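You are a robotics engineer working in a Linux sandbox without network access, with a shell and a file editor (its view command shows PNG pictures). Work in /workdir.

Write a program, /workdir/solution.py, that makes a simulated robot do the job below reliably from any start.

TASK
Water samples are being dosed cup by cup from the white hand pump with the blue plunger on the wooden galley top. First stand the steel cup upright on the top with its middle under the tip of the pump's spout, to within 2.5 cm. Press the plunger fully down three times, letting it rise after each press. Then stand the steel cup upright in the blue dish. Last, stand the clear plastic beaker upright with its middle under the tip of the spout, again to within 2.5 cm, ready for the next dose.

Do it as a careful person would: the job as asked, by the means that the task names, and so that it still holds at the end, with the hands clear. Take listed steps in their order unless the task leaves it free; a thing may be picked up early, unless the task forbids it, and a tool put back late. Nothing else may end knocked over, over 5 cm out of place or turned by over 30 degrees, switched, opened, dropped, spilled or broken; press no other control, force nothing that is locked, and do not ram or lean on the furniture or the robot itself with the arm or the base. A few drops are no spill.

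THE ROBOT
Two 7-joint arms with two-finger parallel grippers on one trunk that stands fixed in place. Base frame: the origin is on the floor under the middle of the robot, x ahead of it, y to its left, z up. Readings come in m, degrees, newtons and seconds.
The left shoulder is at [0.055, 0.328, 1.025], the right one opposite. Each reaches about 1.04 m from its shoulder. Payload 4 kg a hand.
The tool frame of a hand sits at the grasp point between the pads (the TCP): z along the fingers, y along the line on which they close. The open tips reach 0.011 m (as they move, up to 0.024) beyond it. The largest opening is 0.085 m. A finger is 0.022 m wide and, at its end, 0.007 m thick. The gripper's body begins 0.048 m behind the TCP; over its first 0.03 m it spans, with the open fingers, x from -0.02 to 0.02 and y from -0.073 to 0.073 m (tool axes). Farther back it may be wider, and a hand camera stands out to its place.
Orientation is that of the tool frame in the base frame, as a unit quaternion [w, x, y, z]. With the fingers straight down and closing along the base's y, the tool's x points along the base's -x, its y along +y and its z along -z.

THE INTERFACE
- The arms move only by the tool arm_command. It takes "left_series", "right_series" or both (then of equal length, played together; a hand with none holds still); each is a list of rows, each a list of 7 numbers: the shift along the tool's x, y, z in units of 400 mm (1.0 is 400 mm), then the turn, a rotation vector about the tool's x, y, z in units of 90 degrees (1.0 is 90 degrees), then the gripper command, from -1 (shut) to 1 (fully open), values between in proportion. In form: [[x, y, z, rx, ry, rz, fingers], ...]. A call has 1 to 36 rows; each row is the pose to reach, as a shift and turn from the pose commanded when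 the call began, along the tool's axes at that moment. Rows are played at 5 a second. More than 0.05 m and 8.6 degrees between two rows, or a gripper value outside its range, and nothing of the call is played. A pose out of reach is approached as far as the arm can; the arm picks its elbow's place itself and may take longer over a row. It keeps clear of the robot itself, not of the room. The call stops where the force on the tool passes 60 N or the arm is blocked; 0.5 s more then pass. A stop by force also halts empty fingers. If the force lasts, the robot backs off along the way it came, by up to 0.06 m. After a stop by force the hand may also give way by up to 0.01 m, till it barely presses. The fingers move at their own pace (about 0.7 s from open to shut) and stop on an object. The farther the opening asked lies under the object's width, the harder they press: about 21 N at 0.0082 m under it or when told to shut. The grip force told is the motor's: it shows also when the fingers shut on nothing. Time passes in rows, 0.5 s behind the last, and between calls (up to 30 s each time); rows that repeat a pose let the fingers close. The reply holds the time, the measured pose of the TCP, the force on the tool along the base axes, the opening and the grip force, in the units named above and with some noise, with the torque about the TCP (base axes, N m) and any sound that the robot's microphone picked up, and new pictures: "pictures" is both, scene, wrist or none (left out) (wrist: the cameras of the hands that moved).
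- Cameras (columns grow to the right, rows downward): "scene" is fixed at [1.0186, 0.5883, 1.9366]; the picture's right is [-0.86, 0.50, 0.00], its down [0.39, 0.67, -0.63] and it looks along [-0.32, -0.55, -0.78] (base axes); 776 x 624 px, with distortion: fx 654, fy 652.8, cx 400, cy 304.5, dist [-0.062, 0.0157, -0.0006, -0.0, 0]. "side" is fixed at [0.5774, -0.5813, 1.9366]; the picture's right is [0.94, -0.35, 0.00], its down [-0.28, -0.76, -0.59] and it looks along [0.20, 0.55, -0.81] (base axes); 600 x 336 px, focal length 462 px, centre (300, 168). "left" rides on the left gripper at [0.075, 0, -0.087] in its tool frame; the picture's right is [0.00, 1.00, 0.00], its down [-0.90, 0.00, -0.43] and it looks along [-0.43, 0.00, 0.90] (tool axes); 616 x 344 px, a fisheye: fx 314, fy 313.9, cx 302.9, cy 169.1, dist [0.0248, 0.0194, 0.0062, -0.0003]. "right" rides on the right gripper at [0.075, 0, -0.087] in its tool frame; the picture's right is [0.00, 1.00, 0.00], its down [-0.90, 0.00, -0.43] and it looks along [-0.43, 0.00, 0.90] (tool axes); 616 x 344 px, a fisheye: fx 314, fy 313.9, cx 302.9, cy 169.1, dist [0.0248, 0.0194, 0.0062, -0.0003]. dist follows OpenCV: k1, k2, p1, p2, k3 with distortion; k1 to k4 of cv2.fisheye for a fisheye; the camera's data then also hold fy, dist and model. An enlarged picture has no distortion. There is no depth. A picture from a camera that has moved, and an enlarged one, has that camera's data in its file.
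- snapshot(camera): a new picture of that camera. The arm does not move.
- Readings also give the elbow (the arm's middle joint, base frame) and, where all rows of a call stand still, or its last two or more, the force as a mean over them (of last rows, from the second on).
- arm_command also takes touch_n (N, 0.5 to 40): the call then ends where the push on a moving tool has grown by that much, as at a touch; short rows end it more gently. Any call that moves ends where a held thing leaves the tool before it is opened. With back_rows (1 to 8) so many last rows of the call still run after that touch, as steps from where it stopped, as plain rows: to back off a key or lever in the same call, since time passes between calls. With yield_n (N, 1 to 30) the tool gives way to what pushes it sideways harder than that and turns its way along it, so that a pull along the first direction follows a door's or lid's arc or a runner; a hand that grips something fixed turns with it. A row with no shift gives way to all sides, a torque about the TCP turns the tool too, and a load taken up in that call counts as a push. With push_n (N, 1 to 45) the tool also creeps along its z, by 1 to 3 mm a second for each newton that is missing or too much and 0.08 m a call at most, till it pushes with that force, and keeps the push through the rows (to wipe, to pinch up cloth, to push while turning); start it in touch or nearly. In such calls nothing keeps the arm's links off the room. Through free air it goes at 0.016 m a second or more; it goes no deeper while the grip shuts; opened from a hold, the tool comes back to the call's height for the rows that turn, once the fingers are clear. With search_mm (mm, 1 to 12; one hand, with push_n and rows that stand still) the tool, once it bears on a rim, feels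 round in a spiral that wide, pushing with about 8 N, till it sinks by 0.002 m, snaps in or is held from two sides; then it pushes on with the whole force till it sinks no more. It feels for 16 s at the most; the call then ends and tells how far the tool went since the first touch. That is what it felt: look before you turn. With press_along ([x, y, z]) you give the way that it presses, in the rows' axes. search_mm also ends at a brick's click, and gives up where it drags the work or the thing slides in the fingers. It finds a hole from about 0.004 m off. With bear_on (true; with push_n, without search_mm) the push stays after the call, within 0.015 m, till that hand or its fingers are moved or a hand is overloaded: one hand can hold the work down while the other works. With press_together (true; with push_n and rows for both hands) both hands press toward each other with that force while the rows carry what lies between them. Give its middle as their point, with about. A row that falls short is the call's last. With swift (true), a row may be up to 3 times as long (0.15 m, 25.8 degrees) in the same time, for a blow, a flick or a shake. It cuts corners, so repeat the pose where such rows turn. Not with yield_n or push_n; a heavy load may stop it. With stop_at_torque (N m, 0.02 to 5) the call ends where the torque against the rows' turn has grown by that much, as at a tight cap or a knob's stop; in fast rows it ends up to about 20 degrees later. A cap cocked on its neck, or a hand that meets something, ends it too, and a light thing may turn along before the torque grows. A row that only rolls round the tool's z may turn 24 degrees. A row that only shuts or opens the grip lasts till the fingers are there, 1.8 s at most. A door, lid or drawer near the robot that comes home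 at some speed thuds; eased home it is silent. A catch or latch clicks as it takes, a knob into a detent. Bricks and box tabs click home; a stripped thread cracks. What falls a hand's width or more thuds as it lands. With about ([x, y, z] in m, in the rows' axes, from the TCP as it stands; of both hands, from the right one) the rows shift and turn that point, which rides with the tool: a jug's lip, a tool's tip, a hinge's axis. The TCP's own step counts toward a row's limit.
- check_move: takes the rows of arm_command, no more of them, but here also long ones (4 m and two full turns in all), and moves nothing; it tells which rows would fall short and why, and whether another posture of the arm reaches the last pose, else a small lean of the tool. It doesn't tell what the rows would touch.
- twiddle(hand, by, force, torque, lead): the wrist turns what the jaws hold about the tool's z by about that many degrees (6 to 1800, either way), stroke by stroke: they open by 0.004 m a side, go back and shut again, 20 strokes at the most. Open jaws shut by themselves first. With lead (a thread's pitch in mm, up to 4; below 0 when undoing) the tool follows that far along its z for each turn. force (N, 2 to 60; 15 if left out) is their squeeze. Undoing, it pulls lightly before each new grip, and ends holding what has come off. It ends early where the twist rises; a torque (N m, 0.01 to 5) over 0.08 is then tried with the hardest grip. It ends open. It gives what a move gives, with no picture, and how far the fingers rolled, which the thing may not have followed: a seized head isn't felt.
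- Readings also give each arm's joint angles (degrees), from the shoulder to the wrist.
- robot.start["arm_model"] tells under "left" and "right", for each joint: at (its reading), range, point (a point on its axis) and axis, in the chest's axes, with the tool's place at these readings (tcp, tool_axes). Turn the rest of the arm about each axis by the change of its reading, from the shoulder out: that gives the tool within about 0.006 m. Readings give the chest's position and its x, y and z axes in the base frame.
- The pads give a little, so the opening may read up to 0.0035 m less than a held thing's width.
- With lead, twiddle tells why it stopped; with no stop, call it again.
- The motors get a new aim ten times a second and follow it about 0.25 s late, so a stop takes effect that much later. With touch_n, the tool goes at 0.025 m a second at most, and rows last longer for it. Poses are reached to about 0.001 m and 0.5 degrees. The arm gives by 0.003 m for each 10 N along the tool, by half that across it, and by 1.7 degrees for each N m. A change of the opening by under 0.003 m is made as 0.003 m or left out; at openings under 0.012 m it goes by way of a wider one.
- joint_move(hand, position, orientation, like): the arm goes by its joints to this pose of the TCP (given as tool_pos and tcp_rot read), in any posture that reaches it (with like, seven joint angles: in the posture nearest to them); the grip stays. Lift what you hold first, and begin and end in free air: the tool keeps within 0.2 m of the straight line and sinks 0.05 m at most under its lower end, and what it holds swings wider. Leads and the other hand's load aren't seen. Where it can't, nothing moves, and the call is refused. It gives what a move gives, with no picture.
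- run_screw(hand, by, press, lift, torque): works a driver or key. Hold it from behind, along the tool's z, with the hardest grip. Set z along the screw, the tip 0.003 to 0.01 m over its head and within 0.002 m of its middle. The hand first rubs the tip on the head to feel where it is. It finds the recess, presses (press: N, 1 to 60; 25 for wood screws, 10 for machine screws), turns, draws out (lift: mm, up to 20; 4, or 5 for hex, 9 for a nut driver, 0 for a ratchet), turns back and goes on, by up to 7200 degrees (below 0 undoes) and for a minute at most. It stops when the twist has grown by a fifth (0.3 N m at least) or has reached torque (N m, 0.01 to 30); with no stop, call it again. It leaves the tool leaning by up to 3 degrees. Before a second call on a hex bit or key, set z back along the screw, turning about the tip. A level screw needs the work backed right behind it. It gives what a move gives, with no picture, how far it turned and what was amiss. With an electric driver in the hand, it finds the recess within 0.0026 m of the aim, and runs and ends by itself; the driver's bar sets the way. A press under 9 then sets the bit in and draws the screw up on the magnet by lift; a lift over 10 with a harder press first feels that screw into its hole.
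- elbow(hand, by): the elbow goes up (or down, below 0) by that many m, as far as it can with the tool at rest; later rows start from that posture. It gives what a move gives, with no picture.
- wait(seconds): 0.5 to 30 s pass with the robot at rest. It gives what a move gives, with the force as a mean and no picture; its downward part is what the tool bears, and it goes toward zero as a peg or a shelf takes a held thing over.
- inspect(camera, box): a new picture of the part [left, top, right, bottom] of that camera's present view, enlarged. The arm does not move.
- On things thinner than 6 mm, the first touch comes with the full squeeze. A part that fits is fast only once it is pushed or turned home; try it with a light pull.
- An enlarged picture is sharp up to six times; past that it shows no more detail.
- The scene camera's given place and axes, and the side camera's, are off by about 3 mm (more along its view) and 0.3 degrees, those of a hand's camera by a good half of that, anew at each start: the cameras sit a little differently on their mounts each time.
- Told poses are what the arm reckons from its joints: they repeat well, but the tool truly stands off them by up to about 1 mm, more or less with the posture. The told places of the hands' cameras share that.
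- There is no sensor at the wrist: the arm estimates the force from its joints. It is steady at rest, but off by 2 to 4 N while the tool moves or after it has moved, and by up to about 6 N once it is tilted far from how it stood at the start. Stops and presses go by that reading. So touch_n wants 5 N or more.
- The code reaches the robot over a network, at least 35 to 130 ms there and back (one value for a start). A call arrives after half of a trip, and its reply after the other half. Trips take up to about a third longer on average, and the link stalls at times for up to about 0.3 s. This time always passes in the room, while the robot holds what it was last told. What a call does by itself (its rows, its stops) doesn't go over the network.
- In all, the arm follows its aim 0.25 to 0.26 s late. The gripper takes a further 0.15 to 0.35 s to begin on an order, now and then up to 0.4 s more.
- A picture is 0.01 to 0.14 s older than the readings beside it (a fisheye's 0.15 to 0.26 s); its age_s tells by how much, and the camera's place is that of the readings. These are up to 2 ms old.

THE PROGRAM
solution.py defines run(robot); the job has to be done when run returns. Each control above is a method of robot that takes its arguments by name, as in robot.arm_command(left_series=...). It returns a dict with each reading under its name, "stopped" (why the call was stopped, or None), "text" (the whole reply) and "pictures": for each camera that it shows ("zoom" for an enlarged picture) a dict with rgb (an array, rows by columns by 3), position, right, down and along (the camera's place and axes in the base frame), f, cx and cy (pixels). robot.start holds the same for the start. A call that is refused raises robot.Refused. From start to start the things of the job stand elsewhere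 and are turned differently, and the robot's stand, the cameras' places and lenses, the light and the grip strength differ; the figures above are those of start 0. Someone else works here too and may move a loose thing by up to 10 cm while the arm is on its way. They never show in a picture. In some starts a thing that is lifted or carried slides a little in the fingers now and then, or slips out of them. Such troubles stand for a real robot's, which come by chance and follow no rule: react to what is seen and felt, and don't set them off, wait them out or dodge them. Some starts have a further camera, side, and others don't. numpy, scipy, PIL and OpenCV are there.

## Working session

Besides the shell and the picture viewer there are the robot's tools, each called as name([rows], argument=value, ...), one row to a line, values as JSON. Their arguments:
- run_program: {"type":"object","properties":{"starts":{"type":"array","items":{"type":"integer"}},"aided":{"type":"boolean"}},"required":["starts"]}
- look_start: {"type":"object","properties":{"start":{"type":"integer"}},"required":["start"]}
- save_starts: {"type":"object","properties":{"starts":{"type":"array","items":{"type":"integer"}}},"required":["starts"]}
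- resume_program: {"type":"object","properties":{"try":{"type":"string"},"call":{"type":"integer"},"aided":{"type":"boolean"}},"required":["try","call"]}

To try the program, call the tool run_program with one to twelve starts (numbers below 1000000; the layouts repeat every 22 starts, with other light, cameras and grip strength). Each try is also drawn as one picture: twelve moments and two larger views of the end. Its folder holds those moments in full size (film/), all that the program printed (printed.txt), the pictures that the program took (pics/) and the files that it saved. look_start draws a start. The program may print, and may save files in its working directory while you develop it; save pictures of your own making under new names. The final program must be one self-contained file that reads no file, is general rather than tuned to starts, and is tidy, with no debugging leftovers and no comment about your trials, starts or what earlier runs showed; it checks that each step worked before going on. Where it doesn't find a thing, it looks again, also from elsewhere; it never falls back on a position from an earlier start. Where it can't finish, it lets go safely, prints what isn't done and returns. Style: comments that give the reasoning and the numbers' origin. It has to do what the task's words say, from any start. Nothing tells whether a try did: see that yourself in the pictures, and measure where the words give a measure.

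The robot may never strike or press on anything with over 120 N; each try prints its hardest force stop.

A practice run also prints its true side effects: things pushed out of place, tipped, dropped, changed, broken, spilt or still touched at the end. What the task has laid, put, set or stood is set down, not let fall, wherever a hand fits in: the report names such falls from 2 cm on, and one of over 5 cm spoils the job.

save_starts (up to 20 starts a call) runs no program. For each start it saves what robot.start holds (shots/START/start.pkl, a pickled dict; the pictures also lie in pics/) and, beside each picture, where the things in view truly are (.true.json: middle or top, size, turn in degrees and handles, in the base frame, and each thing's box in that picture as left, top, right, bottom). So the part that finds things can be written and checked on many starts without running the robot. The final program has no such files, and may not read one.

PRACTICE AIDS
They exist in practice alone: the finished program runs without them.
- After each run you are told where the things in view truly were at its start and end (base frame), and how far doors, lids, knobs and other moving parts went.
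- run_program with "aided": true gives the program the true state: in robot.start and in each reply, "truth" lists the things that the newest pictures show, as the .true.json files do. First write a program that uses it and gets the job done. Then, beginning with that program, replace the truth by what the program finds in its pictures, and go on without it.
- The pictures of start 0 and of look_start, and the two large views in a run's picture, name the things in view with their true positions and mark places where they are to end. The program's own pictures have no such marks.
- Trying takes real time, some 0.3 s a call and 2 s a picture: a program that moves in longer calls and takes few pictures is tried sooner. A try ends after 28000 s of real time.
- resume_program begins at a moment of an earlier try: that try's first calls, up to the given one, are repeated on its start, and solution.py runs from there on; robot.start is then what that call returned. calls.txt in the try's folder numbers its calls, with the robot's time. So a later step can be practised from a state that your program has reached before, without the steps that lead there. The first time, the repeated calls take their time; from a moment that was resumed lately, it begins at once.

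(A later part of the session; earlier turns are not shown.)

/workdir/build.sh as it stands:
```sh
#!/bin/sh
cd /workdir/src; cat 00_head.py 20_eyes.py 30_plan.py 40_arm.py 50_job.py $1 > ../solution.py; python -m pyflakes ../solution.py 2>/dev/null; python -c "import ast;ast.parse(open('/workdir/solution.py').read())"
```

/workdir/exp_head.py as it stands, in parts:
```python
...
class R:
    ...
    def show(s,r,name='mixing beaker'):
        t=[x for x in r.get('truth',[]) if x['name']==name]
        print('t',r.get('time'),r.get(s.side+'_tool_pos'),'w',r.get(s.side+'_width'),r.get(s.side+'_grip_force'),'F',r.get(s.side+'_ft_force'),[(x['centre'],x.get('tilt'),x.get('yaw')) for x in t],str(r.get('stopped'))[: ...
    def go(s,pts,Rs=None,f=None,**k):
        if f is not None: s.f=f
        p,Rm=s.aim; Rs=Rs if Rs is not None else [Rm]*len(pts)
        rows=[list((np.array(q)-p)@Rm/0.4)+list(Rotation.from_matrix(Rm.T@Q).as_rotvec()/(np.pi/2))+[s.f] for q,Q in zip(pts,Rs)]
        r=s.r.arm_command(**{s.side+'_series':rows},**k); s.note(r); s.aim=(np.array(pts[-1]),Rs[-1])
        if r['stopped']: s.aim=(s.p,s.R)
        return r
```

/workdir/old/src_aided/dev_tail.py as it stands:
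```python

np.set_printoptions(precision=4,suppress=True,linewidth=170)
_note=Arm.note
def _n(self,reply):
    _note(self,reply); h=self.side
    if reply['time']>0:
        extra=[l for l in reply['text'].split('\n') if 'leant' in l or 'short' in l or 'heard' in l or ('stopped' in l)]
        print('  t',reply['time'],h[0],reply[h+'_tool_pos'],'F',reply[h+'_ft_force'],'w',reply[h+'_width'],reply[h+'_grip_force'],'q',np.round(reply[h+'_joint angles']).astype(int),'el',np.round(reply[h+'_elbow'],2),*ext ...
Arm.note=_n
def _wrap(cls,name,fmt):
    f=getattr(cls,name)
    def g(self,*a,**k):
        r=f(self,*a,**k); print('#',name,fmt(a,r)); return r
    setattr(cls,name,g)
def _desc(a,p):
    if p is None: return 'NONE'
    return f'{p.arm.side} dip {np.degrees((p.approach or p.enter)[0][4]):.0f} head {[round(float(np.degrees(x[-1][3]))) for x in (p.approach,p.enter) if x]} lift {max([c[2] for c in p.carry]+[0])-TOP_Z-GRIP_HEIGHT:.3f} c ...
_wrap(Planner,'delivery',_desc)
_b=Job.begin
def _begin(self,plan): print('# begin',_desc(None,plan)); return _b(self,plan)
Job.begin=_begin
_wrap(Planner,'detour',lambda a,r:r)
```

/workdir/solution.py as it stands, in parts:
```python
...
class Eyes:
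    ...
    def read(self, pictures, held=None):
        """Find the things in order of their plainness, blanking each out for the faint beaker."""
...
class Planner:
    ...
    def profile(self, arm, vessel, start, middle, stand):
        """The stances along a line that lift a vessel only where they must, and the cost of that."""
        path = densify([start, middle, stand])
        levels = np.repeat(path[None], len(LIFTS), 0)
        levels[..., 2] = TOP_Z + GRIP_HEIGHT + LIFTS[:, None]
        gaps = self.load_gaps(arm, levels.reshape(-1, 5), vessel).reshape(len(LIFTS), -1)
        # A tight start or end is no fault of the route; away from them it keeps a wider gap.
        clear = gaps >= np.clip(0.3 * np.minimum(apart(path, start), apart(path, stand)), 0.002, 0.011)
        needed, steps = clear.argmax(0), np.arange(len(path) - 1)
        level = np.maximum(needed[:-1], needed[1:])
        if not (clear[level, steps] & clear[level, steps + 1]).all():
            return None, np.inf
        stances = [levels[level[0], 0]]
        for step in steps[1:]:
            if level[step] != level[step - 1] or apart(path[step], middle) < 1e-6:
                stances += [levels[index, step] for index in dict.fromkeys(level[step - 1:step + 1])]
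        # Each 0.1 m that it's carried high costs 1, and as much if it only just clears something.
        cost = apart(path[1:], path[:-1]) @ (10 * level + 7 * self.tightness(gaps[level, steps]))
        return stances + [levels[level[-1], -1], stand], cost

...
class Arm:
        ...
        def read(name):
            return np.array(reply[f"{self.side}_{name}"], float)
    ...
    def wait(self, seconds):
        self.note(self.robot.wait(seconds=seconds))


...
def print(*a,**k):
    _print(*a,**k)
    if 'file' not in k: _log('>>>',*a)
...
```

```bash
cd /workdir; ./build.sh dev_tail.py; python - <<'E'
s=open('solution.py').read()
# experiment only: carry at the dish-clearing height wherever that is clear
old="needed, steps = clear.argmax(0), np.arange(len(path) - 1)"
assert old in s
s=s.replace(old,"clear[0] &= ~(clear[1] & np.roll(clear[1],1) & np.roll(clear[1],-1) & np.roll(clear[1],2) & np.roll(clear[1],-2))\n        "+old)
s=s.replace("(10 * level + 7","(10 * (level>1) + 7")
open('solution.py','w').write(s)
E
grep -n "clear\[0\] &=" solution.py
```

```text
896:        clear[0] &= ~(clear[1] & np.roll(clear[1],1) & np.roll(clear[1],-1) & np.roll(clear[1],2) & np.roll(clear[1],-2))
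```

run_program(starts=[123,132,136,137,129,144], aided=true)

```text
start 123: the program ran to its end; ended at 268 s after 231 calls; force stops 0; side effects: none; picture: runs/023_start123/film.png
truly, at the start (base frame, m): steel cup middle [0.779, 0.064, 0.94], turned 89.0 degrees; galley top top [0.78, 0.02, 0.9], turned -90.0 degrees; galley pump plunger middle [0.96, -0.3, 1.084], slid to -0.0 (shut 0.0, open 0.03); weighing dish middle [0.719, 0.23, 0.917], turned 87.0 degrees; mixing beaker middle [0.697, -0.122, 0.938], turned -24.0 degrees; filter cleaning crank middle [0.443, -0.568, 1.125], turned to 0.0 degrees (shut 0.0, open 360.0)
truly, at the end (base frame, m): steel cup middle [0.721, 0.228, 0.944], turned 81.0 degrees; galley top top [0.78, 0.02, 0.9], turned -90.0 degrees; galley pump plunger middle [0.96, -0.3, 1.084], slid to -0.0 (shut 0.0, open 0.03); weighing dish middle [0.719, 0.23, 0.917], turned 87.0 degrees; mixing beaker middle [0.862, -0.295, 0.938], turned -39.0 degrees; cross screwdriver middle [0.776, -0.514, 0.955], turned -176.0 degrees; filter cleaning crank middle [0.443, -0.568, 1.125], turned to 0.0 degrees (shut 0.0, open 360.0); spanner middle [0.807, -0.61, 0.944], turned 175.0 degrees
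truly, parts that move: galley pump plunger slides from 0 (shut) to 30 (open) mm: -0 at the start, -0 to 30 on the way, -0 at the end; filter cleaning crank turns from 0 (shut) to 360 (open) degrees: 0 at the start, 0 to 0 on the way, 0 at the end; cutlery drawer slides from 0 (shut) to 320 (open) mm: 0 at the start, 0 to 0 on the way, 0 at the end; galley side flap turns from 0 (shut) to 90 (open) degrees: -0 at the start, -0 to -0 on the way, -0 at the end
Done: the dosed cup stands in the dish and the beaker under the spout.
robot time 267.4 looks 46

start 132: the program ran to its end; ended at 259 s after 233 calls; force stops 0; side effects: none; picture: runs/023_start132/film.png
truly, at the start (base frame, m): steel cup middle [0.862, 0.055, 0.94], turned -42.0 degrees; galley top top [0.78, 0.07, 0.9], turned -90.0 degrees; galley pump plunger middle [0.96, -0.25, 1.084], slid to -0.0 (shut 0.0, open 0.03); weighing dish middle [0.708, 0.257, 0.917], turned -115.0 degrees; mixing beaker middle [0.611, 0.057, 0.938], turned -175.0 degrees; filter cleaning crank middle [0.443, -0.518, 1.125], turned to 0.0 degrees (shut 0.0, open 360.0)
truly, at the end (base frame, m): steel cup middle [0.711, 0.258, 0.944], turned 0.0 degrees; galley top top [0.78, 0.07, 0.9], turned -90.0 degrees; galley pump plunger middle [0.96, -0.25, 1.084], slid to -0.0 (shut 0.0, open 0.03); weighing dish middle [0.708, 0.257, 0.917], turned -115.0 degrees; mixing beaker middle [0.86, -0.249, 0.938], turned 137.0 degrees; cross screwdriver middle [0.776, -0.464, 0.955], turned -176.0 degrees; filter cleaning crank middle [0.443, -0.518, 1.125], turned to 0.0 degrees (shut 0.0, open 360.0); spanner middle [0.807, -0.56, 0.944], turned 175.0 degrees; tape measure middle [0.696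, -0.642, 0.973], turned 175.0 degrees
truly, parts that move: galley pump plunger slides from 0 (shut) to 30 (open) mm: -0 at the start, -0 to 30 on the way, -0 at the end; filter cleaning crank turns from 0 (shut) to 360 (open) degrees: 0 at the start, 0 to 0 on the way, 0 at the end; cutlery drawer slides from 0 (shut) to 320 (open) mm: 0 at the start, 0 to 0 on the way, 0 at the end; galley side flap turns from 0 (shut) to 90 (open) degrees: -0 at the start, -0 to -0 on the way, -0 at the end
Planning anew: the steel cup has slid in the fingers.
Done: the dosed cup stands in the dish and the beaker under the spout.
robot time 258.5 looks 47

start 136: the program ran to its end; ended at 635 s after 536 calls; force stops 0; side effects: test cup tipped; picture: runs/023_start136/film.png
truly, at the start (base frame, m): steel cup middle [0.916, 0.032, 0.94], turned -96.0 degrees; galley top top [0.78, 0.02, 0.9], turned -90.0 degrees; galley pump plunger middle [0.96, -0.3, 1.084], slid to -0.0 (shut 0.0, open 0.03); weighing dish middle [0.831, 0.244, 0.917], turned -59.0 degrees; mixing beaker middle [0.613, -0.128, 0.938], turned 41.0 degrees; filter cleaning crank middle [0.443, -0.568, 1.125], turned to 0.0 degrees (shut 0.0, open 360.0)
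truly, at the end (base frame, m): steel cup middle [0.942, -0.003, 0.933], turned -78.0 degrees; galley top top [0.78, 0.02, 0.9], turned -90.0 degrees; galley pump plunger middle [0.96, -0.3, 1.084], slid to -0.0 (shut 0.0, open 0.03); weighing dish middle [0.831, 0.244, 0.917], turned -59.0 degrees; mixing beaker middle [0.613, -0.128, 0.938], turned 41.0 degrees; filter cleaning crank middle [0.443, -0.568, 1.125], turned to 0.0 degrees (shut 0.0, open 360.0)
truly, parts that move: galley pump plunger slides from 0 (shut) to 30 (open) mm: -0 at the start, -0 to -0 on the way, -0 at the end; filter cleaning crank turns from 0 (shut) to 360 (open) degrees: 0 at the start, 0 to 0 on the way, 0 at the end; cutlery drawer slides from 0 (shut) to 320 (open) mm: 0 at the start, 0 to 0 on the way, 0 at the end
Planning anew: the steel cup has slid in the fingers.
Planning anew: the steel cup has slid in the fingers.
Planning anew: stopped in row 10 (right hand): the held thing left the tool; the commanded pose is now the measured one.
Planning anew: the steel cup isn't to be seen from here.
Planning anew: the steel cup isn't to be seen from here.
Planning anew: the steel cup isn't to be seen from here.
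Planning anew: the steel cup isn't to be seen from here.
Planning anew: the steel cup isn't to be seen from here.
Planning anew: the steel cup isn't to be seen from here.
Planning anew: the steel cup isn't to be seen from here.
Planning anew: the steel cup isn't to be seen from here.
Planning anew: the steel cup isn't to be seen from here.
Planning anew: the steel cup isn't to be seen from here.
Planning anew: the steel cup isn't to be seen from here.
Planning anew: the steel cup isn't to be seen from here.
Planning anew: the steel cup isn't to be seen from here.
Planning anew: the steel cup isn't to be seen from here.
Planning anew: the steel cup isn't to be seen from here.
Planning anew: the steel cup isn't to be seen from here.
Planning anew: the steel cup isn't to be seen from here.
Planning anew: the steel cup isn't to be seen from here.
Planning anew: the steel cup isn't to be seen from here.
Planning anew: the steel cup isn't to be seen from here.
Planning anew: the steel cup isn't to be seen from here.
Planning anew: the steel cup isn't to be seen from here.
Planning anew: the steel cup isn't to be seen from here.
Planning anew: the steel cup isn't to be seen from here.
Planning anew: the steel cup isn't to be seen from here.
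Planning anew: the steel cup isn't to be seen from here.
Planning anew: the steel cup isn't to be seen from here.
Planning anew: the steel cup isn't to be seen from here.
Planning anew: the steel cup isn't to be seen from here.
Planning anew: the steel cup isn't to be seen from here.
Planning anew: the steel cup isn't to be seen from here.
Planning anew: the steel cup isn't to be seen from here.
Stopping, since too much has gone wrong.
Not done: stand the cup under the spout; press the plunger (0 of 3 done); stand the cup in the dish; stand the beaker under the spout
robot time 634.2 looks 111

start 137: the program ran to its end; ended at 248 s after 228 calls; force stops 0; side effects: none; picture: runs/023_start137/film.png
truly, at the start (base frame, m): steel cup middle [0.724, 0.036, 0.94], turned 20.0 degrees; galley top top [0.78, 0.02, 0.9], turned -90.0 degrees; galley pump plunger middle [0.96, -0.3, 1.084], slid to -0.0 (shut 0.0, open 0.03); weighing dish middle [0.926, -0.034, 0.917], turned -94.0 degrees; mixing beaker middle [0.751, -0.306, 0.938], turned 175.0 degrees; filter cleaning crank middle [0.443, -0.568, 1.125], turned to 0.0 degrees (shut 0.0, open 360.0); dust extractor start button middle [-0.02, -0.494, 1.11], slid to -0.0 (shut 0.0, open 0.005)
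truly, at the end (base frame, m): steel cup middle [0.927, -0.033, 0.944], turned -12.0 degrees; galley top top [0.78, 0.02, 0.9], turned -90.0 degrees; galley pump plunger middle [0.96, -0.3, 1.084], slid to -0.0 (shut 0.0, open 0.03); weighing dish middle [0.926, -0.034, 0.917], turned -94.0 degrees; mixing beaker middle [0.864, -0.301, 0.938], turned 174.0 degrees; cross screwdriver middle [0.776, -0.514, 0.955], turned -176.0 degrees; filter cleaning crank middle [0.443, -0.568, 1.125], turned to 0.0 degrees (shut 0.0, open 360.0); spanner middle [0.807, -0.61, 0.944], turned 175.0 degrees
truly, parts that move: galley pump plunger slides from 0 (shut) to 30 (open) mm: -0 at the start, -0 to 30 on the way, -0 at the end; filter cleaning crank turns from 0 (shut) to 360 (open) degrees: 0 at the start, 0 to 0 on the way, 0 at the end; dust extractor start button slides from 0 (shut) to 5 (open) mm: -0 at the start, -0 to -0 on the way, -0 at the end; cutlery drawer slides from 0 (shut) to 320 (open) mm: 0 at the start, 0 to 0 on the way, 0 at the end
Planning anew: the steel cup has slid in the fingers.
Done: the dosed cup stands in the dish and the beaker under the spout.
robot time 248.2 looks 47

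start 129: the program ran to its end; ended at 263 s after 234 calls; force stops 0; side effects: none; picture: runs/023_start129/film.png
truly, at the start (base frame, m): steel cup middle [0.665, -0.017, 0.94], turned -91.0 degrees; galley top top [0.78, 0.02, 0.9], turned -90.0 degrees; galley pump plunger middle [0.96, -0.3, 1.084], slid to -0.0 (shut 0.0, open 0.03); weighing dish middle [0.844, 0.204, 0.917], turned -38.0 degrees; mixing beaker middle [0.784, -0.037, 0.938], turned -102.0 degrees; filter cleaning crank middle [0.443, -0.568, 1.125], turned to 0.0 degrees (shut 0.0, open 360.0)
truly, at the end (base frame, m): steel cup middle [0.844, 0.204, 0.944], turned -88.0 degrees; galley top top [0.78, 0.02, 0.9], turned -90.0 degrees; galley pump plunger middle [0.96, -0.3, 1.084], slid to -0.0 (shut 0.0, open 0.03); weighing dish middle [0.844, 0.204, 0.917], turned -38.0 degrees; mixing beaker middle [0.859, -0.302, 0.938], turned -131.0 degrees; cross screwdriver middle [0.776, -0.514, 0.955], turned -176.0 degrees; filter cleaning crank middle [0.443, -0.568, 1.125], turned to 0.0 degrees (shut 0.0, open 360.0); spanner middle [0.807, -0.61, 0.944], turned 175.0 degrees
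truly, parts that move: galley pump plunger slides from 0 (shut) to 30 (open) mm: -0 at the start, -0 to 30 on the way, -0 at the end; filter cleaning crank turns from 0 (shut) to 360 (open) degrees: 0 at the start, 0 to 0 on the way, 0 at the end; cutlery drawer slides from 0 (shut) to 320 (open) mm: 0 at the start, 0 to 0 on the way, 0 at the end; galley side flap turns from 0 (shut) to 90 (open) degrees: -0 at the start, -0 to -0 on the way, -0 at the end
Done: the dosed cup stands in the dish and the beaker under the spout.
robot time 262.8 looks 48

start 144: the program ran to its end; ended at 715 s after 645 calls; force stops 0; side effects: beaker tipped; picture: runs/023_start144/film.png
truly, at the start (base frame, m): steel cup middle [0.482, -0.378, 0.94], turned -29.0 degrees; galley top top [0.636, -0.467, 0.9], turned -135.0 degrees; galley pump plunger middle [0.537, -0.82, 1.084], slid to -0.0 (shut 0.0, open 0.03); weighing dish middle [0.752, -0.18, 0.917], turned 83.0 degrees; mixing beaker middle [0.709, -0.487, 0.938], turned 6.0 degrees
truly, at the end (base frame, m): steel cup middle [0.757, -0.177, 0.944], turned -14.0 degrees; galley top top [0.636, -0.467, 0.9], turned -135.0 degrees; galley pump plunger middle [0.537, -0.82, 1.084], slid to -0.0 (shut 0.0, open 0.03); weighing dish middle [0.752, -0.18, 0.917], turned 83.0 degrees; mixing beaker middle [0.91, -0.611, 0.898], turned 95.0 degrees
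truly, parts that move: galley pump plunger slides from 0 (shut) to 30 (open) mm: -0 at the start, -0 to 30 on the way, -0 at the end; filter cleaning crank turns from 0 (shut) to 360 (open) degrees: 0 at the start, 0 to 0 on the way, 0 at the end; cutlery drawer slides from 0 (shut) to 320 (open) mm: 0 at the start, 0 to 0 on the way, 0 at the end; galley side flap turns from 0 (shut) to 90 (open) degrees: -0 at the start, -0 to -0 on the way, -0 at the end
Planning anew: stopped in row 8 (right hand): the held thing left the tool; the commanded pose is now the measured one.
Planning anew: stopped in row 7 (right hand): the held thing left the tool; the commanded pose is now the measured one.
Planning anew: the fingers shut to 0.046 m, not on the clear beaker.
Planning anew: the clear beaker has slipped out.
Planning anew: the fingers shut to 0.044 m, not on the clear beaker.
Planning anew: the fingers shut to 0.048 m, not on the clear beaker.
Planning anew: the clear beaker has slipped out.
Planning anew: the fingers shut to 0.047 m, not on the clear beaker.
Planning anew: the clear beaker has slipped out.
Planning anew: the fingers shut to 0.000 m, not on the clear beaker.
Planning anew: the clear beaker isn't to be seen from here.
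Planning anew: the clear beaker isn't to be seen from here.
Planning anew: the clear beaker isn't to be seen from here.
Planning anew: the clear beaker isn't to be seen from here.
Planning anew: the clear beaker isn't to be seen from here.
Planning anew: the clear beaker isn't to be seen from here.
Planning anew: the clear beaker isn't to be seen from here.
Planning anew: the clear beaker isn't to be seen from here.
Stopping, since the clear beaker is nowhere to be seen standing.
Not done: stand the beaker under the spout
robot time 714.5 looks 120
```

```bash
cd /workdir; ./build.sh dev_tail.py; for s in 123 132 137 129; do echo "=== $s"; grep -v " play " runs/023_start$s/log.txt | grep -E "held|early|note_grip|>>>" | sed -E 's/pump [0-9.,-]+ [a-z0-9.-]+( e[0-9?]+)? \| //; s/dish [0-9.,-]+ [a-z0-9.-]+( e[0-9?]+)? \| //' | grep -E "tilt[2-9]|tilt[0-9][0-9]|dz-?[3-9]|dz-?[0-9][0-9]|early -?[3-9]|early -?[0-9][0-9]|>>>|note" | cut -c1-150; done
```

```text
=== 123
  54.0 note_grip [0.0001 0.0002 0.0029]
 175.9 note_grip [-0.      0.0002  0.0015]
 236.8 note_grip [0.0006 0.0002 0.0007]
>>> Done: the dosed cup stands in the dish and the beaker under the spout.
>>> robot time 267.4 looks 46
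=== 132
  32.7 note_grip [-0.0009  0.001   0.0014]
 131.0 note_grip [ 0.0017 -0.0001 -0.001 ]
 135.2 look #22  cup 0.827,-0.168 held e1 dz-13 | aker 0.614,0.060 sc1.00 e5
>>> Planning anew: the steel cup has slid in the fingers.
 139.8 lower early 13.2
 166.5 note_grip [-0.0012  0.0009  0.0023]
 188.0 look #32  cup 0.671,0.179 held e2 tilt4 dz0 | aker 0.614,0.060 sc1.00 e4
 192.3 look #33  cup 0.712,0.258 held e1 tilt4 dz1 | aker 0.614,0.059 sc1.00 e4
 221.5 note_grip [ 0.0028  0.     -0.0025]
 237.5 look #42  cup 0.711,0.257 sc1.00 e1 | aker 0.747,-0.172 held e3 tilt3 dz-0
 241.2 look #43  cup 0.711,0.257 sc0.99 e1 | aker 0.803,-0.209 held e3 tilt3 dz-1
 244.3 look #44  cup 0.711,0.257 sc0.99 e1 | aker 0.801,-0.209 held e3 tilt3 dz-0
 248.2 look #45  cup 0.711,0.257 sc1.00 e1 | aker 0.864,-0.252 held e2 tilt3 dz0
>>> Done: the dosed cup stands in the dish and the beaker under the spout.
>>> robot time 258.5 looks 47
=== 137
  42.3 note_grip [-0.0026  0.0008  0.0019]
 141.0 note_grip [ 0.0013 -0.0011  0.0022]
 144.0 look #27  cup 0.826,-0.262 held e2 tilt1 dz-14 | aker 0.753,-0.304 si0.52 e3
 147.2 look #28  cup 0.826,-0.262 held e1 tilt1 dz-14 | aker 0.753,-0.304 si0.62 e3
 152.3 look #29  cup 0.848,-0.170 held e1 tilt1 dz-14 | aker 0.753,-0.304 si1.00 e3
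>>> Planning anew: the steel cup has slid in the fingers.
 161.2 lower early 13.9
 184.6 note_grip [ 0.0008  0.0001 -0.    ]
 227.6 note_grip [ 0.0023  0.0007 -0.001 ]
>>> Done: the dosed cup stands in the dish and the beaker under the spout.
>>> robot time 248.2 looks 47
=== 129
  49.7 note_grip [ 0.0021  0.0002 -0.0029]
  71.8 look #13  cup 0.805,-0.252 held e3 tilt2 dz0 | aker 0.780,-0.038 sc1.00 e4
  76.0 look #14  cup 0.859,-0.299 held e3 tilt2 dz0 | aker 0.780,-0.038 sc1.00 e4
 160.0 note_grip [ 0.0032 -0.0013  0.0001]
 166.8 look #28  cup 0.810,-0.244 held e5 tilt3 dz3 | aker 0.780,-0.038 sc1.00 e4
 171.2 look #29  cup 0.758,-0.180 held e5 tilt3 dz3 | aker 0.780,-0.038 sc1.00 e4
 175.5 look #30  cup 0.704,-0.117 held e3 tilt3 dz6 | aker 0.780,-0.038 sc1.00 e4
 179.9 look #31  cup 0.651,-0.055 held e2 tilt2 dz6 | aker 0.780,-0.038 sc1.00 e4
 184.3 look #32  cup 0.700,0.011 held e2 tilt2 dz6 | aker 0.780,-0.038 sc1.00 e4
 188.6 look #33  cup 0.749,0.076 held e3 tilt2 dz6 | aker 0.780,-0.038 sc1.00 e4
 193.2 look #34  cup 0.796,0.140 held e0 tilt1 dz9 | aker 0.780,-0.038 sc1.00 e4
 197.5 look #35  cup 0.846,0.204 held e1 tilt1 dz8 | aker 0.780,-0.038 sc1.00 e4
 203.9 lower early -12.0
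 229.5 note_grip [ 0.0022  0.0001 -0.0037]
>>> Done: the dosed cup stands in the dish and the beaker under the spout.
>>> robot time 262.8 looks 48
```

```bash
cd /workdir; sed -E 's/pump [0-9.,-]+ [a-z0-9.-]+( e[0-9?]+)? \| //; s/dish [0-9.,-]+ [a-z0-9.-]+( e[0-9?]+)? \| //; s/ q \[[^]]*\]//' runs/023_start136/log.txt | cut -c1-150 | awk '$1<150' | grep -E "look|>>>|stopped|early|note|g [1-9]" | head -60; echo ======; sed -E 's/pump [0-9.,-]+ [a-z0-9.-]+( e[0-9?]+)? \| //; s/dish [0-9.,-]+ [a-z0-9.-]+( e[0-9?]+)? \| //; s/ q \[[^]]*\]//' runs/023_start144/log.txt | cut -c1-150 | awk '($1>195 && $1<300) || /^>>>/' | grep -E "look|>>>|stopped|early|note|g [1-9]" | head -50
```

```text
  21.1 look #1  cup 0.916,0.033 ri0.98 e1 | aker 0.610,-0.130 sc1.00 e4
  23.7 look #2  cup 0.916,0.033 ri0.97 e1 | aker 0.610,-0.130 - e4
  26.1 look #3  cup 0.916,0.033 ri0.95 e1 | aker 0.610,-0.130 - e4
  31.3 play 3 r [0.9154 0.0324 0.9725 h13 d30.4] miss 0.4 F [-2.4  1.1  1.1] w 0.0707 g 40  
  32.5 play 3 r [0.9154 0.0324 0.9725 h13 d30.4] miss 0.4 F [-2.2  1.1  1. ] w 0.0707 g 20  
  32.5 note_grip [ 0.0007  0.0003 -0.0002]
  35.5 play 10 r [0.9101 0.0187 1.0250 h12 d30.4] miss 0.4 F [-1.9  1.3  0.9] w 0.0700 g 19  
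  35.5 look #4  cup 0.910,0.019 held e4 dz-13 | aker 0.612,-0.128 si1.00 e1
  43.4 play 22 r [0.9099 0.0191 0.9847 h12 d30.2] miss 0.0 F [-4.   1.8  3.3] w 0.0700 g 19  stopped in row 17 (right hand): the force on the tool cha
  44.8 play 9 r [0.9096 0.0192 0.9846 h12 d30.2] miss 0.0 F [-4.   2.   3.7] w 0.0700 g 19  stopped in row 4 (right hand): the force on the tool chang
  44.8 lower early 12.6
  48.5 look #5  cup 0.914,0.021 ri0.95 e1 | aker 0.612,-0.128 - e1
  51.6 look #6  cup 0.914,0.021 ri1.00 e1 | aker 0.610,-0.130 sc1.00 e4
  59.0 look #7  cup 0.914,0.021 ri0.99 e1 | aker 0.612,-0.128 si1.00 e1
  61.7 look #8  cup 0.914,0.020 ri0.98 e0 | aker 0.612,-0.128 - e1
  63.9 look #9  cup 0.914,0.020 ri0.94 e1 | aker 0.612,-0.128 - e1
  69.1 play 3 r [0.9135 0.0205 0.9725 h-8 d30.0] miss 0.9 F [-3.8 -0.1  3.4] w 0.0707 g 40  
  70.4 play 3 r [0.9135 0.0205 0.9725 h-8 d30.0] miss 0.9 F [-3.6  0.   3.5] w 0.0707 g 21  
  70.4 note_grip [-0.0004  0.0006  0.0009]
  73.4 play 10 r [0.9064 0.0080 1.0250 h-8 d30.0] miss 0.9 F [-2.3  0.7  2.9] w 0.0700 g 18  
  73.4 look #10  cup 0.907,0.008 held e1 dz-16 | aker 0.612,-0.129 si1.00 e1
  81.4 play 22 r [0.9069 0.0086 0.9878 h-8 d30.2] miss 0.0 F [-1.3  0.2  3.9] w 0.0700 g 19  stopped in row 17 (right hand): the force on the tool cha
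  82.8 play 10 r [0.9067 0.0087 0.9877 h-8 d30.1] miss 0.0 F [-1.6 -1.   3.5] w 0.0700 g 18  stopped in row 4 (right hand): the force on the tool chan
  82.8 lower early 15.7
  86.9 look #11  cup 0.908,0.009 ri0.90 e1 | aker 0.612,-0.129 - e1
  90.0 look #12  cup 0.908,0.009 ri1.00 e1 | aker 0.612,-0.128 si1.00 e1
  97.5 look #13  cup 0.907,0.010 ri0.97 e1 | aker 0.609,-0.131 sc1.00 e5
 100.4 look #14  cup 0.907,0.009 ri0.96 e1 | aker 0.609,-0.131 - e5
 102.6 look #15  cup 0.907,0.009 ri0.88 e0 | aker 0.609,-0.131 - e5
 107.9 play 3 r [0.9075 0.0085 0.9715 h31 d42.1] miss 0.4 F [-3.   1.2  0. ] w 0.0715 g 40  
 109.1 play 3 r [0.9075 0.0085 0.9715 h31 d42.1] miss 0.4 F [-3.1  1.3  0. ] w 0.0715 g 21  
 109.1 note_grip [-0.0006  0.0003  0.0017]
 112.3 play 10 r [0.9007 -0.0036 1.0250 h29 d42.1] miss 1.0 F [-2.   0.8  1.8] w 0.0715 g 21  
 112.3 look #16  cup 0.900,-0.004 held e1 dz1 | aker 0.609,-0.133 sc1.00 e6
 116.5 play 10 r [0.8634 -0.0689 1.0265 h16 d41.9] miss 0.0 F [-2.2  0.4  1. ] w 0.0680 g 0  stopped in row 10 (right hand): the held thing left the t
 122.3 look #17  cup 0.863,-0.069 - e103 tilt86 | aker 0.609,-0.133 - e6
 125.1 look #18  cup 0.863,-0.069 - e103 tilt86 | aker 0.609,-0.132 sc1.00 e5
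 129.4 look #19  cup 0.863,-0.069 - e103 tilt86 | aker 0.611,-0.129 sc1.00 e2
 133.2 look #20  cup 0.564,-0.173 si0.62 e415 tilt86 | aker 0.611,-0.129 si0.73 e2
 139.4 look #21  cup 0.564,-0.173 - e415 tilt86 | aker 0.612,-0.128 ri0.65 e2
 143.8 look #22  cup 0.563,-0.173 si0.63 e415 tilt86 | aker 0.614,-0.126 ri0.70 e2
======
 199.2 play 3 r [0.7129 -0.4867 0.9713 h-24 d29.8] miss 0.4 F [ 0.2 -2.   1.4] w 0.0783 g 24  
 200.4 play 3 r [0.7129 -0.4867 0.9713 h-24 d29.8] miss 0.4 F [ 0.1 -2.1  1.3] w 0.0783 g 24  
 200.4 note_grip [-0.002   0.0002  0.003 ]
 203.0 play 8 r [0.7129 -0.4867 1.0250 h-24 d29.8] miss 0.5 F [-0.2 -1.5 -4. ] w 0.0783 g 24  
 203.0 look #37  cup 0.760,-0.176 sc0.89 e3 | aker 0.713,-0.487 held e3 dz0
 206.2 play 13 r [0.6607 -0.5164 1.0258 h-30 d29.9] miss 0.0 F [ 0.8 -1.9 -1.2] w 0.0739 g 0  stopped in row 8 (right hand): the held thing left the t
>>> Planning anew: stopped in row 8 (right hand): the held thing left the tool; the commanded pose is now the measured one.
 211.7 look #38  cup 0.760,-0.176 - e3 | aker 0.757,-0.539 ri0.55 e5 tilt84
 214.9 look #39  cup 0.760,-0.176 ri0.95 e3 | aker 0.758,-0.541 ri0.66 e4 tilt84
 220.1 look #40  cup 0.760,-0.176 sc0.90 e3 | aker 0.753,-0.545 ri0.65 e3 tilt84
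 222.3 look #41  cup 0.760,-0.176 - e3 | aker 0.755,-0.543 ri0.60 e0 tilt84
 224.4 look #42  cup 0.760,-0.176 - e3 | aker 0.759,-0.542 ri0.55 e4 tilt84
 229.9 play 3 r [0.7591 -0.5417 0.9725 h-37 d30.3] miss 2.6 F [-1.6 -1.7  1.8] w 0.0628 g 23  
 231.0 play 3 r [0.7591 -0.5417 0.9725 h-37 d30.3] miss 2.7 F [-1.6 -1.6  1.7] w 0.0628 g 23  
 231.0 note_grip [-0.0026  0.0037 -0.0003]
 233.1 play 7 r [0.7587 -0.5415 1.0223 h-37 d30.1] miss 0.0 F [ 0.3 -1.6 -2.7] w 0.0615 g 0  stopped in row 7 (right hand): the held thing left the to
>>> Planning anew: stopped in row 7 (right hand): the held thing left the tool; the commanded pose is now the measured one.
 238.6 look #43  cup 0.760,-0.176 - e3 | aker 0.779,-0.561 ri0.56 e8 tilt84
 241.3 look #44  cup 0.760,-0.176 sc0.90 e3 | aker 0.787,-0.557 ri0.65 e1 tilt84
 247.7 look #45  cup 0.760,-0.176 sc0.90 e3 | aker 0.785,-0.556 ri0.70 e1 tilt84
 250.0 look #46  cup 0.760,-0.176 - e3 | aker 0.788,-0.554 ri0.69 e4 tilt84
 252.1 look #47  cup 0.760,-0.176 - e3 | aker 0.788,-0.556 ri0.61 e2 tilt84
 257.7 play 3 r [0.7871 -0.5559 0.9720 h-57 d30.1] miss 12.3 F [-3.5  1.   7.9] w 0.0464 g 23  
>>> Planning anew: the fingers shut to 0.046 m, not on the clear beaker.
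 261.2 play 5 r [0.7877 -0.5565 0.9879 h-57 d29.0] miss 0.0 F [-1.9 -0.4  0.5] w 0.0389 g 5  stopped in row 4 (right hand): the force on the tool chan
>>> Planning anew: the clear beaker has slipped out.
 264.7 play 10 r [0.7900 -0.5535 0.9947 h-57 d28.8] miss 0.0 F [-3.  -1.1  1.1] w 0.0000 g 14  stopped in row 4 (right hand): the force on the tool ch
 264.7 lower early 22.7
 268.3 look #48  cup 0.760,-0.176 - e3 | aker 0.797,-0.565 ri0.60 e3 tilt84
 271.3 look #49  cup 0.760,-0.176 sc0.90 e3 | aker 0.797,-0.566 ri0.76 e2 tilt84
 286.1 look #50  cup 0.760,-0.176 sc0.90 e3 | aker 0.797,-0.565 ri0.68 e3 tilt84
 288.3 look #51  cup 0.760,-0.176 - e3 | aker 0.796,-0.564 ri0.64 e4 tilt84
 290.5 look #52  cup 0.760,-0.176 - e3 | aker 0.793,-0.566 ri0.59 e2 tilt84
 295.6 play 3 r [0.7924 -0.5663 0.9727 h-8 d42.0] miss 12.4 F [-2.9 -2.5 10.8] w 0.0441 g 12  
>>> Planning anew: the fingers shut to 0.044 m, not on the clear beaker.
 299.0 play 5 r [0.7933 -0.5713 0.9938 h-8 d39.8] miss 0.0 F [-1.  -2.   1.9] w 0.0000 g 14  stopped in row 4 (right hand): the force on the tool chan
 299.0 lower early 21.8
>>> Planning anew: the fingers shut to 0.048 m, not on the clear beaker.
>>> Planning anew: the clear beaker has slipped out.
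>>> Planning anew: the fingers shut to 0.047 m, not on the clear beaker.
>>> Planning anew: the clear beaker has slipped out.
>>> Planning anew: the fingers shut to 0.000 m, not on the clear beaker.
>>> Planning anew: the clear beaker isn't to be seen from here.
>>> Planning anew: the clear beaker isn't to be seen from here.
>>> Planning anew: the clear beaker isn't to be seen from here.
>>> Planning anew: the clear beaker isn't to be seen from here.
>>> Planning anew: the clear beaker isn't to be seen from here.
>>> Planning anew: the clear beaker isn't to be seen from here.
>>> Planning anew: the clear beaker isn't to be seen from here.
>>> Planning anew: the clear beaker isn't to be seen from here.
```

```bash
cd /workdir; cat mkexp2.py; grep -n -E "^ *[0-9]+" runs/023_start136/calls.txt | awk '{print}' | sed -n 76,100p | cut -c1-150; echo; sed -n 180,196p runs/023_start144/calls.txt | cut -c1-150
```

```text
import sys
under,dz,dx,ddip,lift,v=map(float,sys.argv[1:7])
open('solution.py','w').write(open('exp_head.py').read()+f'''
def run(robot):
    under,dz,dx,ddip,lift,v,name={under},{dz},{dx},{ddip},{lift},{v},'mixing beaker'
    a=R(robot,'right'); a.f=1
    head=a.R[:,2]*[1,1,0]; head/=np.linalg.norm(head)
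    R0=a.R@Rotation.from_euler('y',-np.radians(ddip)).as_matrix(); p0=a.p+[0,0,dz]+dx*head
    if dz or dx or ddip:
        R1=a.R; p1=a.p; a.go([p1+(p0-p1)*k/6 for k in range(1,7)],[R1@Rotation.from_euler('y',-np.radians(ddip*k/6)).as_matrix() for k in range(1,7)])
    r=a.go([p0]*3,f=-1); w=r['right_width']; a.show(r,name)
    if under<0.05: r=a.go([p0]*3,f=(w-under)/0.085*2-1,pictures='wrist'); a.show(r,name)
    up=p0+[0,0,lift]; g=up+[0.073,-0.262,0]
    r=a.go([(p0+up)/2,up],pictures='wrist'); a.show(r,name)
    pts=np.linspace(up,g,5)
    for k in list(range(4))+[-1,-2,-3,-4]:
        s,e=(pts[k],pts[k+1]) if k>=0 else (pts[k],pts[k-1])
        n=int(np.linalg.norm(e-s)/(v/5)*1.57)
        r=a.go([s+(e-s)*(1-np.cos(np.pi*(i+1)/n))/2 for i in range(n)],pictures='wrist'); a.show(r,name)
        if r['stopped']: break
        robot.wait(seconds=1)
    r=a.go([a.aim[0]]*3,pictures='both'); a.show(r,name)
    r=a.go([a.aim[0]]*6,f=1,pictures='both'); a.show(r,name)
''')
76:76 112.4 s snapshot
77:77 112.5 s snapshot
78:78 112.9 s snapshot
79:79 114.1 s wait
80:80 116.5 s arm_command
81:81 118.7 s wait
82:82 119.9 s arm_command
83:83 122.3 s arm_command
84:84 122.5 s snapshot
85:85 125.1 s arm_command
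86:86 125.2 s snapshot
87:87 125.3 s snapshot
88:88 125.5 s snapshot
89:89 127.2 s joint_move
90:90 128.6 s joint_move
91:91 129.4 s arm_command
92:92 129.5 s snapshot
93:93 129.7 s snapshot
94:94 129.8 s snapshot
95:95 131.3 s joint_move
96:96 132.3 s joint_move
97:97 133.2 s arm_command
98:98 133.3 s snapshot
99:99 133.4 s snapshot
100:100 133.6 s snapshot

180 199.2 s arm_command
181 200.4 s arm_command
182 200.4 s snapshot
183 203.0 s arm_command
184 203.0 s snapshot
185 203.1 s snapshot
186 203.1 s snapshot
187 204.2 s wait
188 206.2 s arm_command
189 208.2 s wait
190 209.4 s arm_command
191 211.7 s arm_command
192 211.8 s snapshot
193 214.9 s arm_command
194 215.0 s snapshot
195 215.0 s snapshot
196 215.1 s snapshot
```

```bash
cd /workdir; cat exp_head.py; sed -n 64,76p runs/023_start136/calls.txt; sed -n 174,181p runs/023_start144/calls.txt
```

```text
import numpy as np, pickle
from scipy.spatial.transform import Rotation
np.set_printoptions(precision=4,suppress=True,linewidth=170)
class R:
    def __init__(s,robot,side):
        s.r=robot; s.side=side; s.note(robot.wait(seconds=0.5) if side+'_tool_pos' not in robot.start else robot.start); s.aim=(s.p,s.R); s.f=-1
    def note(s,r):
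        s.last=r; s.p=np.array(r[s.side+'_tool_pos']); s.R=Rotation.from_quat(np.roll(r[s.side+'_tcp_rot'],-1)).as_matrix()
    def show(s,r,name='mixing beaker'):
        t=[x for x in r.get('truth',[]) if x['name']==name]
        print('t',r.get('time'),r.get(s.side+'_tool_pos'),'w',r.get(s.side+'_width'),r.get(s.side+'_grip_force'),'F',r.get(s.side+'_ft_force'),[(x['centre'],x.get('tilt'),x.get('yaw')) for x in t],str(r.get('stopped'))[:60],r.get('heard'))
    def go(s,pts,Rs=None,f=None,**k):
        if f is not None: s.f=f
        p,Rm=s.aim; Rs=Rs if Rs is not None else [Rm]*len(pts)
        rows=[list((np.array(q)-p)@Rm/0.4)+list(Rotation.from_matrix(Rm.T@Q).as_rotvec()/(np.pi/2))+[s.f] for q,Q in zip(pts,Rs)]
        r=s.r.arm_command(**{s.side+'_series':rows},**k); s.note(r); s.aim=(np.array(pts[-1]),Rs[-1])
        if r['stopped']: s.aim=(s.p,s.R)
        return r
64 97.6 s snapshot
65 97.8 s snapshot
66 97.9 s snapshot
67 100.4 s arm_command
68 100.5 s snapshot
69 102.6 s arm_command
70 102.7 s snapshot
71 106.2 s arm_command
72 107.9 s arm_command
73 109.1 s arm_command
74 109.2 s snapshot
75 112.3 s arm_command
76 112.4 s snapshot
174 189.2 s snapshot
175 192.1 s arm_command
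176 192.1 s snapshot
177 194.2 s arm_command
178 194.3 s snapshot
179 197.6 s arm_command
180 199.2 s arm_command
181 200.4 s arm_command
```

```bash
cd /workdir; cat > mkexp3.py <<'E'
import sys
name=sys.argv[1]; under,dz,dx,ddip,lift=map(float,sys.argv[2:7])
way={'cup':[-0.075,-0.13,0],'beaker':[-0.17,-0.10,0]}[name]
name={'cup':'steel cup','beaker':'mixing beaker'}[name]
open('solution.py','w').write(open('exp_head.py').read()+f'''
def run(robot):
    under,dz,dx,ddip,lift,v,name={under},{dz},{dx},{ddip},{lift},0.06,{name!r}
    a=R(robot,'right'); a.f=1
    head=a.R[:,2]*[1,1,0]; head/=np.linalg.norm(head); print('heading',head)
    R0=a.R@Rotation.from_euler('y',-np.radians(ddip)).as_matrix(); p0=a.p+[0,0,dz]+dx*head
    print('dip',np.degrees(np.arcsin(-R0[2,2])))
    if dz or dx or ddip:
        R1=a.R; p1=a.p; a.go([p1+(p0-p1)*k/8 for k in range(1,9)],[R1@Rotation.from_euler('y',-np.radians(ddip*k/8)).as_matrix() for k in range(1,9)])
    r=a.go([p0]*3,f=-1); w=r['right_width']; a.show(r,name)
    if under<0.05: r=a.go([p0]*3,f=(w-under)/0.085*2-1,pictures='wrist'); a.show(r,name)
    up=p0+[0,0,lift]; g=up+{way}
    r=a.go([p0+(up-p0)*(1-np.cos(np.pi*(i+1)/8))/2 for i in range(8)],pictures='wrist'); a.show(r,name)
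    pts=np.linspace(up,g,3)
    for k in [0,1,-1,-2]*2:
        if r['stopped']: break
        s,e=(pts[k],pts[k+1]) if k>=0 else (pts[k],pts[k-1])
        n=int(np.linalg.norm(e-s)/(v/5)*1.57)
        robot.wait(seconds=1)
        r=a.go([s+(e-s)*(1-np.cos(np.pi*(i+1)/n))/2 for i in range(n)],pictures='wrist'); a.show(r,name)
    r=a.go([a.aim[0]]*6,pictures='both'); a.show(r,name)
''')
E
python mkexp3.py beaker 0.004 0 0 0 0.053
```

```text
(no output)
```

resume_program(try="023_start144", call=179, aided=true)

```text
start 144: the program ran to its end; ended at 208 s after 6 calls; force stops 0; side effects: beaker tipped; picture: runs/024_start144/film.png
truly, at the start (base frame, m): steel cup middle [0.482, -0.378, 0.94], turned -29.0 degrees; galley top top [0.636, -0.467, 0.9], turned -135.0 degrees; galley pump plunger middle [0.537, -0.82, 1.084], slid to -0.0 (shut 0.0, open 0.03); weighing dish middle [0.752, -0.18, 0.917], turned 83.0 degrees; mixing beaker middle [0.709, -0.487, 0.938], turned 6.0 degrees
truly, at the end (base frame, m): steel cup middle [0.757, -0.177, 0.944], turned -14.0 degrees; galley top top [0.636, -0.467, 0.9], turned -135.0 degrees; galley pump plunger middle [0.537, -0.82, 1.084], slid to -0.0 (shut 0.0, open 0.03); weighing dish middle [0.752, -0.18, 0.917], turned 83.0 degrees; mixing beaker middle [0.741, -0.555, 0.936], turned 46.0 degrees; wax tin middle [0.834, -0.82, 0.874], turned -135.0 degrees; cutlery drawer middle [0.729, -0.29, 0.687], slid to 0.0 (shut 0.0, open 0.32); oak drawer front middle [0.979, -0.732, 0.869], turned -135.0 degrees
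truly, parts that move: galley pump plunger slides from 0 (shut) to 30 (open) mm: -0 at the start, -0 to 30 on the way, -0 at the end; filter cleaning crank turns from 0 (shut) to 360 (open) degrees: 0 at the start, 0 to 0 on the way, 0 at the end; cutlery drawer slides from 0 (shut) to 320 (open) mm: 0 at the start, 0 to 0 on the way, 0 at the end; galley side flap turns from 0 (shut) to 90 (open) degrees: -0 at the start, -0 to -0 on the way, -0 at the end
heading [ 0.915  -0.4035 -0.    ]
dip 29.75824779898888
t 199.1 [0.7127, -0.4864, 0.9716] w 0.0783 23.8 F [0.2, -2.1, 1.4] [([0.71, -0.487, 0.938], 0, 6.0)] None None
t 200.3 [0.7127, -0.4865, 0.9716] w 0.0783 23.7 F [0.1, -2.1, 1.3] [([0.71, -0.487, 0.938], 0, 6.0)] None None
t 202.5 [0.7127, -0.4869, 1.0246] w 0.0783 23.8 F [-1.2, -2.8, -2.8] [([0.71, -0.487, 0.991], 0, 6.0)] None None
t 206.0 [0.654, -0.5201, 1.0252] w 0.0748 0.1 F [-0.5, -2.0, -1.7] [([0.741, -0.555, 0.936], 84, 46.0)] stopped in row 8 (right hand): the held thing left the tool; None
t 207.8 [0.6539, -0.5201, 1.0252] w 0.0748 0.0 F [-0.6, -2.5, -1.7] [([0.741, -0.555, 0.936], 84, 46.0)] None None
```

```bash
cd /workdir; python mkexp3.py beaker 0.004 0 0.008 0 0.053
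```

```text
(no output)
```

resume_program(try="023_start144", call=179, aided=true)

```text
start 144: the program ran to its end; ended at 243 s after 21 calls; force stops 0; side effects: beaker is still touched; picture: runs/025_start144/film.png
truly, at the start (base frame, m): steel cup middle [0.482, -0.378, 0.94], turned -29.0 degrees; galley top top [0.636, -0.467, 0.9], turned -135.0 degrees; galley pump plunger middle [0.537, -0.82, 1.084], slid to -0.0 (shut 0.0, open 0.03); weighing dish middle [0.752, -0.18, 0.917], turned 83.0 degrees; mixing beaker middle [0.709, -0.487, 0.938], turned 6.0 degrees
truly, at the end (base frame, m): steel cup middle [0.757, -0.177, 0.944], turned -14.0 degrees; galley top top [0.636, -0.467, 0.9], turned -135.0 degrees; galley pump plunger middle [0.537, -0.82, 1.084], slid to -0.0 (shut 0.0, open 0.03); weighing dish middle [0.752, -0.18, 0.917], turned 83.0 degrees; mixing beaker middle [0.71, -0.488, 0.99], turned 5.0 degrees; wax tin middle [0.834, -0.82, 0.874], turned -135.0 degrees; oak drawer front middle [0.979, -0.732, 0.869], turned -135.0 degrees; cutlery drawer middle [0.729, -0.29, 0.687], slid to 0.0 (shut 0.0, open 0.32)
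truly, parts that move: galley pump plunger slides from 0 (shut) to 30 (open) mm: -0 at the start, -0 to -0 on the way, -0 at the end; cutlery drawer slides from 0 (shut) to 320 (open) mm: 0 at the start, 0 to 0 on the way, 0 at the end
heading [ 0.915  -0.4035 -0.    ]
dip 29.75824779898888
t 201.3 [0.7196, -0.4906, 0.972] w 0.0783 23.7 F [-0.4, -2.1, -0.2] [([0.709, -0.488, 0.938], 0, 5.0)] None None
t 202.4 [0.7196, -0.4906, 0.972] w 0.0783 24.1 F [-0.5, -2.1, -0.4] [([0.709, -0.488, 0.938], 0, 5.0)] None None
t 204.6 [0.7203, -0.4898, 1.0249] w 0.0783 23.9 F [-1.7, -2.4, -2.4] [([0.71, -0.487, 0.99], 0, 5.0)] None None
t 209.1 [0.6345, -0.5397, 1.0244] w 0.0783 24.1 F [-0.9, -1.7, -0.9] [([0.624, -0.537, 0.99], 0, 5.0)] None None
t 213.6 [0.5498, -0.5897, 1.0248] w 0.0783 24.3 F [-0.1, -2.7, -2.2] [([0.539, -0.587, 0.991], 0, 5.0)] None None
t 218.1 [0.635, -0.5401, 1.025] w 0.0783 23.6 F [-1.1, -2.3, -0.4] [([0.625, -0.537, 0.991], 0, 5.0)] None None
t 222.6 [0.7202, -0.49, 1.0245] w 0.0783 23.7 F [-2.1, -4.6, -1.3] [([0.71, -0.487, 0.99], 0, 5.0)] None None
t 227.1 [0.6348, -0.5394, 1.0246] w 0.0783 23.7 F [0.3, -3.0, -1.2] [([0.624, -0.537, 0.991], 0, 5.0)] None None
t 231.8 [0.5499, -0.5897, 1.025] w 0.0783 23.9 F [0.7, 0.0, 0.8] [([0.539, -0.587, 0.991], 0, 5.0)] None None
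t 236.3 [0.6352, -0.5403, 1.0244] w 0.0783 23.9 F [-1.5, -2.2, -0.6] [([0.625, -0.537, 0.99], 0, 5.0)] None None
t 240.8 [0.7201, -0.4903, 1.0243] w 0.0783 23.4 F [-1.6, -1.9, -1.0] [([0.71, -0.488, 0.99], 0, 5.0)] None None
t 242.6 [0.7201, -0.4903, 1.0245] w 0.0783 23.5 F [-1.7, -1.9, -1.0] [([0.71, -0.488, 0.99], 0, 5.0)] None None
```

```bash
cd /workdir; python mkexp3.py beaker 0.004 0 0.008 -18 0.053
```

```text
(no output)
```

resume_program(try="023_start144", call=179, aided=true)

```text
start 144: the program ran to its end; ended at 211 s after 7 calls; force stops 0; side effects: beaker tipped; picture: runs/026_start144/film.png
truly, at the start (base frame, m): steel cup middle [0.482, -0.378, 0.94], turned -29.0 degrees; galley top top [0.636, -0.467, 0.9], turned -135.0 degrees; galley pump plunger middle [0.537, -0.82, 1.084], slid to -0.0 (shut 0.0, open 0.03); weighing dish middle [0.752, -0.18, 0.917], turned 83.0 degrees; mixing beaker middle [0.709, -0.487, 0.938], turned 6.0 degrees
truly, at the end (base frame, m): steel cup middle [0.757, -0.177, 0.944], turned -14.0 degrees; galley top top [0.636, -0.467, 0.9], turned -135.0 degrees; galley pump plunger middle [0.537, -0.82, 1.084], slid to -0.0 (shut 0.0, open 0.03); weighing dish middle [0.752, -0.18, 0.917], turned 83.0 degrees; mixing beaker middle [0.71, -0.603, 0.936], turned 27.0 degrees; wax tin middle [0.834, -0.82, 0.874], turned -135.0 degrees; oak drawer front middle [0.979, -0.732, 0.869], turned -135.0 degrees; cutlery drawer middle [0.729, -0.29, 0.687], slid to 0.0 (shut 0.0, open 0.32)
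truly, parts that move: galley pump plunger slides from 0 (shut) to 30 (open) mm: -0 at the start, -0 to -0 on the way, -0 at the end; cutlery drawer slides from 0 (shut) to 320 (open) mm: 0 at the start, 0 to 0 on the way, 0 at the end
heading [ 0.915  -0.4035 -0.    ]
dip 11.758271323595318
t 201.3 [0.7202, -0.4899, 0.9713] w 0.0783 23.9 F [-2.1, -2.0, -0.2] [([0.713, -0.488, 0.938], 0, 5.0)] None None
t 202.4 [0.7202, -0.4899, 0.9713] w 0.0783 24.3 F [-2.1, -1.9, -0.3] [([0.713, -0.488, 0.938], 0, 5.0)] None None
t 205.1 [0.7201, -0.49, 1.0245] w 0.0783 17.5 F [-1.9, -2.6, -2.5] [([0.713, -0.488, 0.991], 0, 5.0)] None None
t 209.3 [0.6378, -0.5379, 1.0246] w 0.0733 0.0 F [-1.8, -2.4, -1.0] [([0.709, -0.603, 0.936], 84, 27.0)] stopped in row 11 (right hand): the held thing left the tool None
t 211.0 [0.6378, -0.5378, 1.0245] w 0.0733 0.0 F [-1.9, -2.3, -0.8] [([0.71, -0.603, 0.936], 84, 27.0)] None None
```

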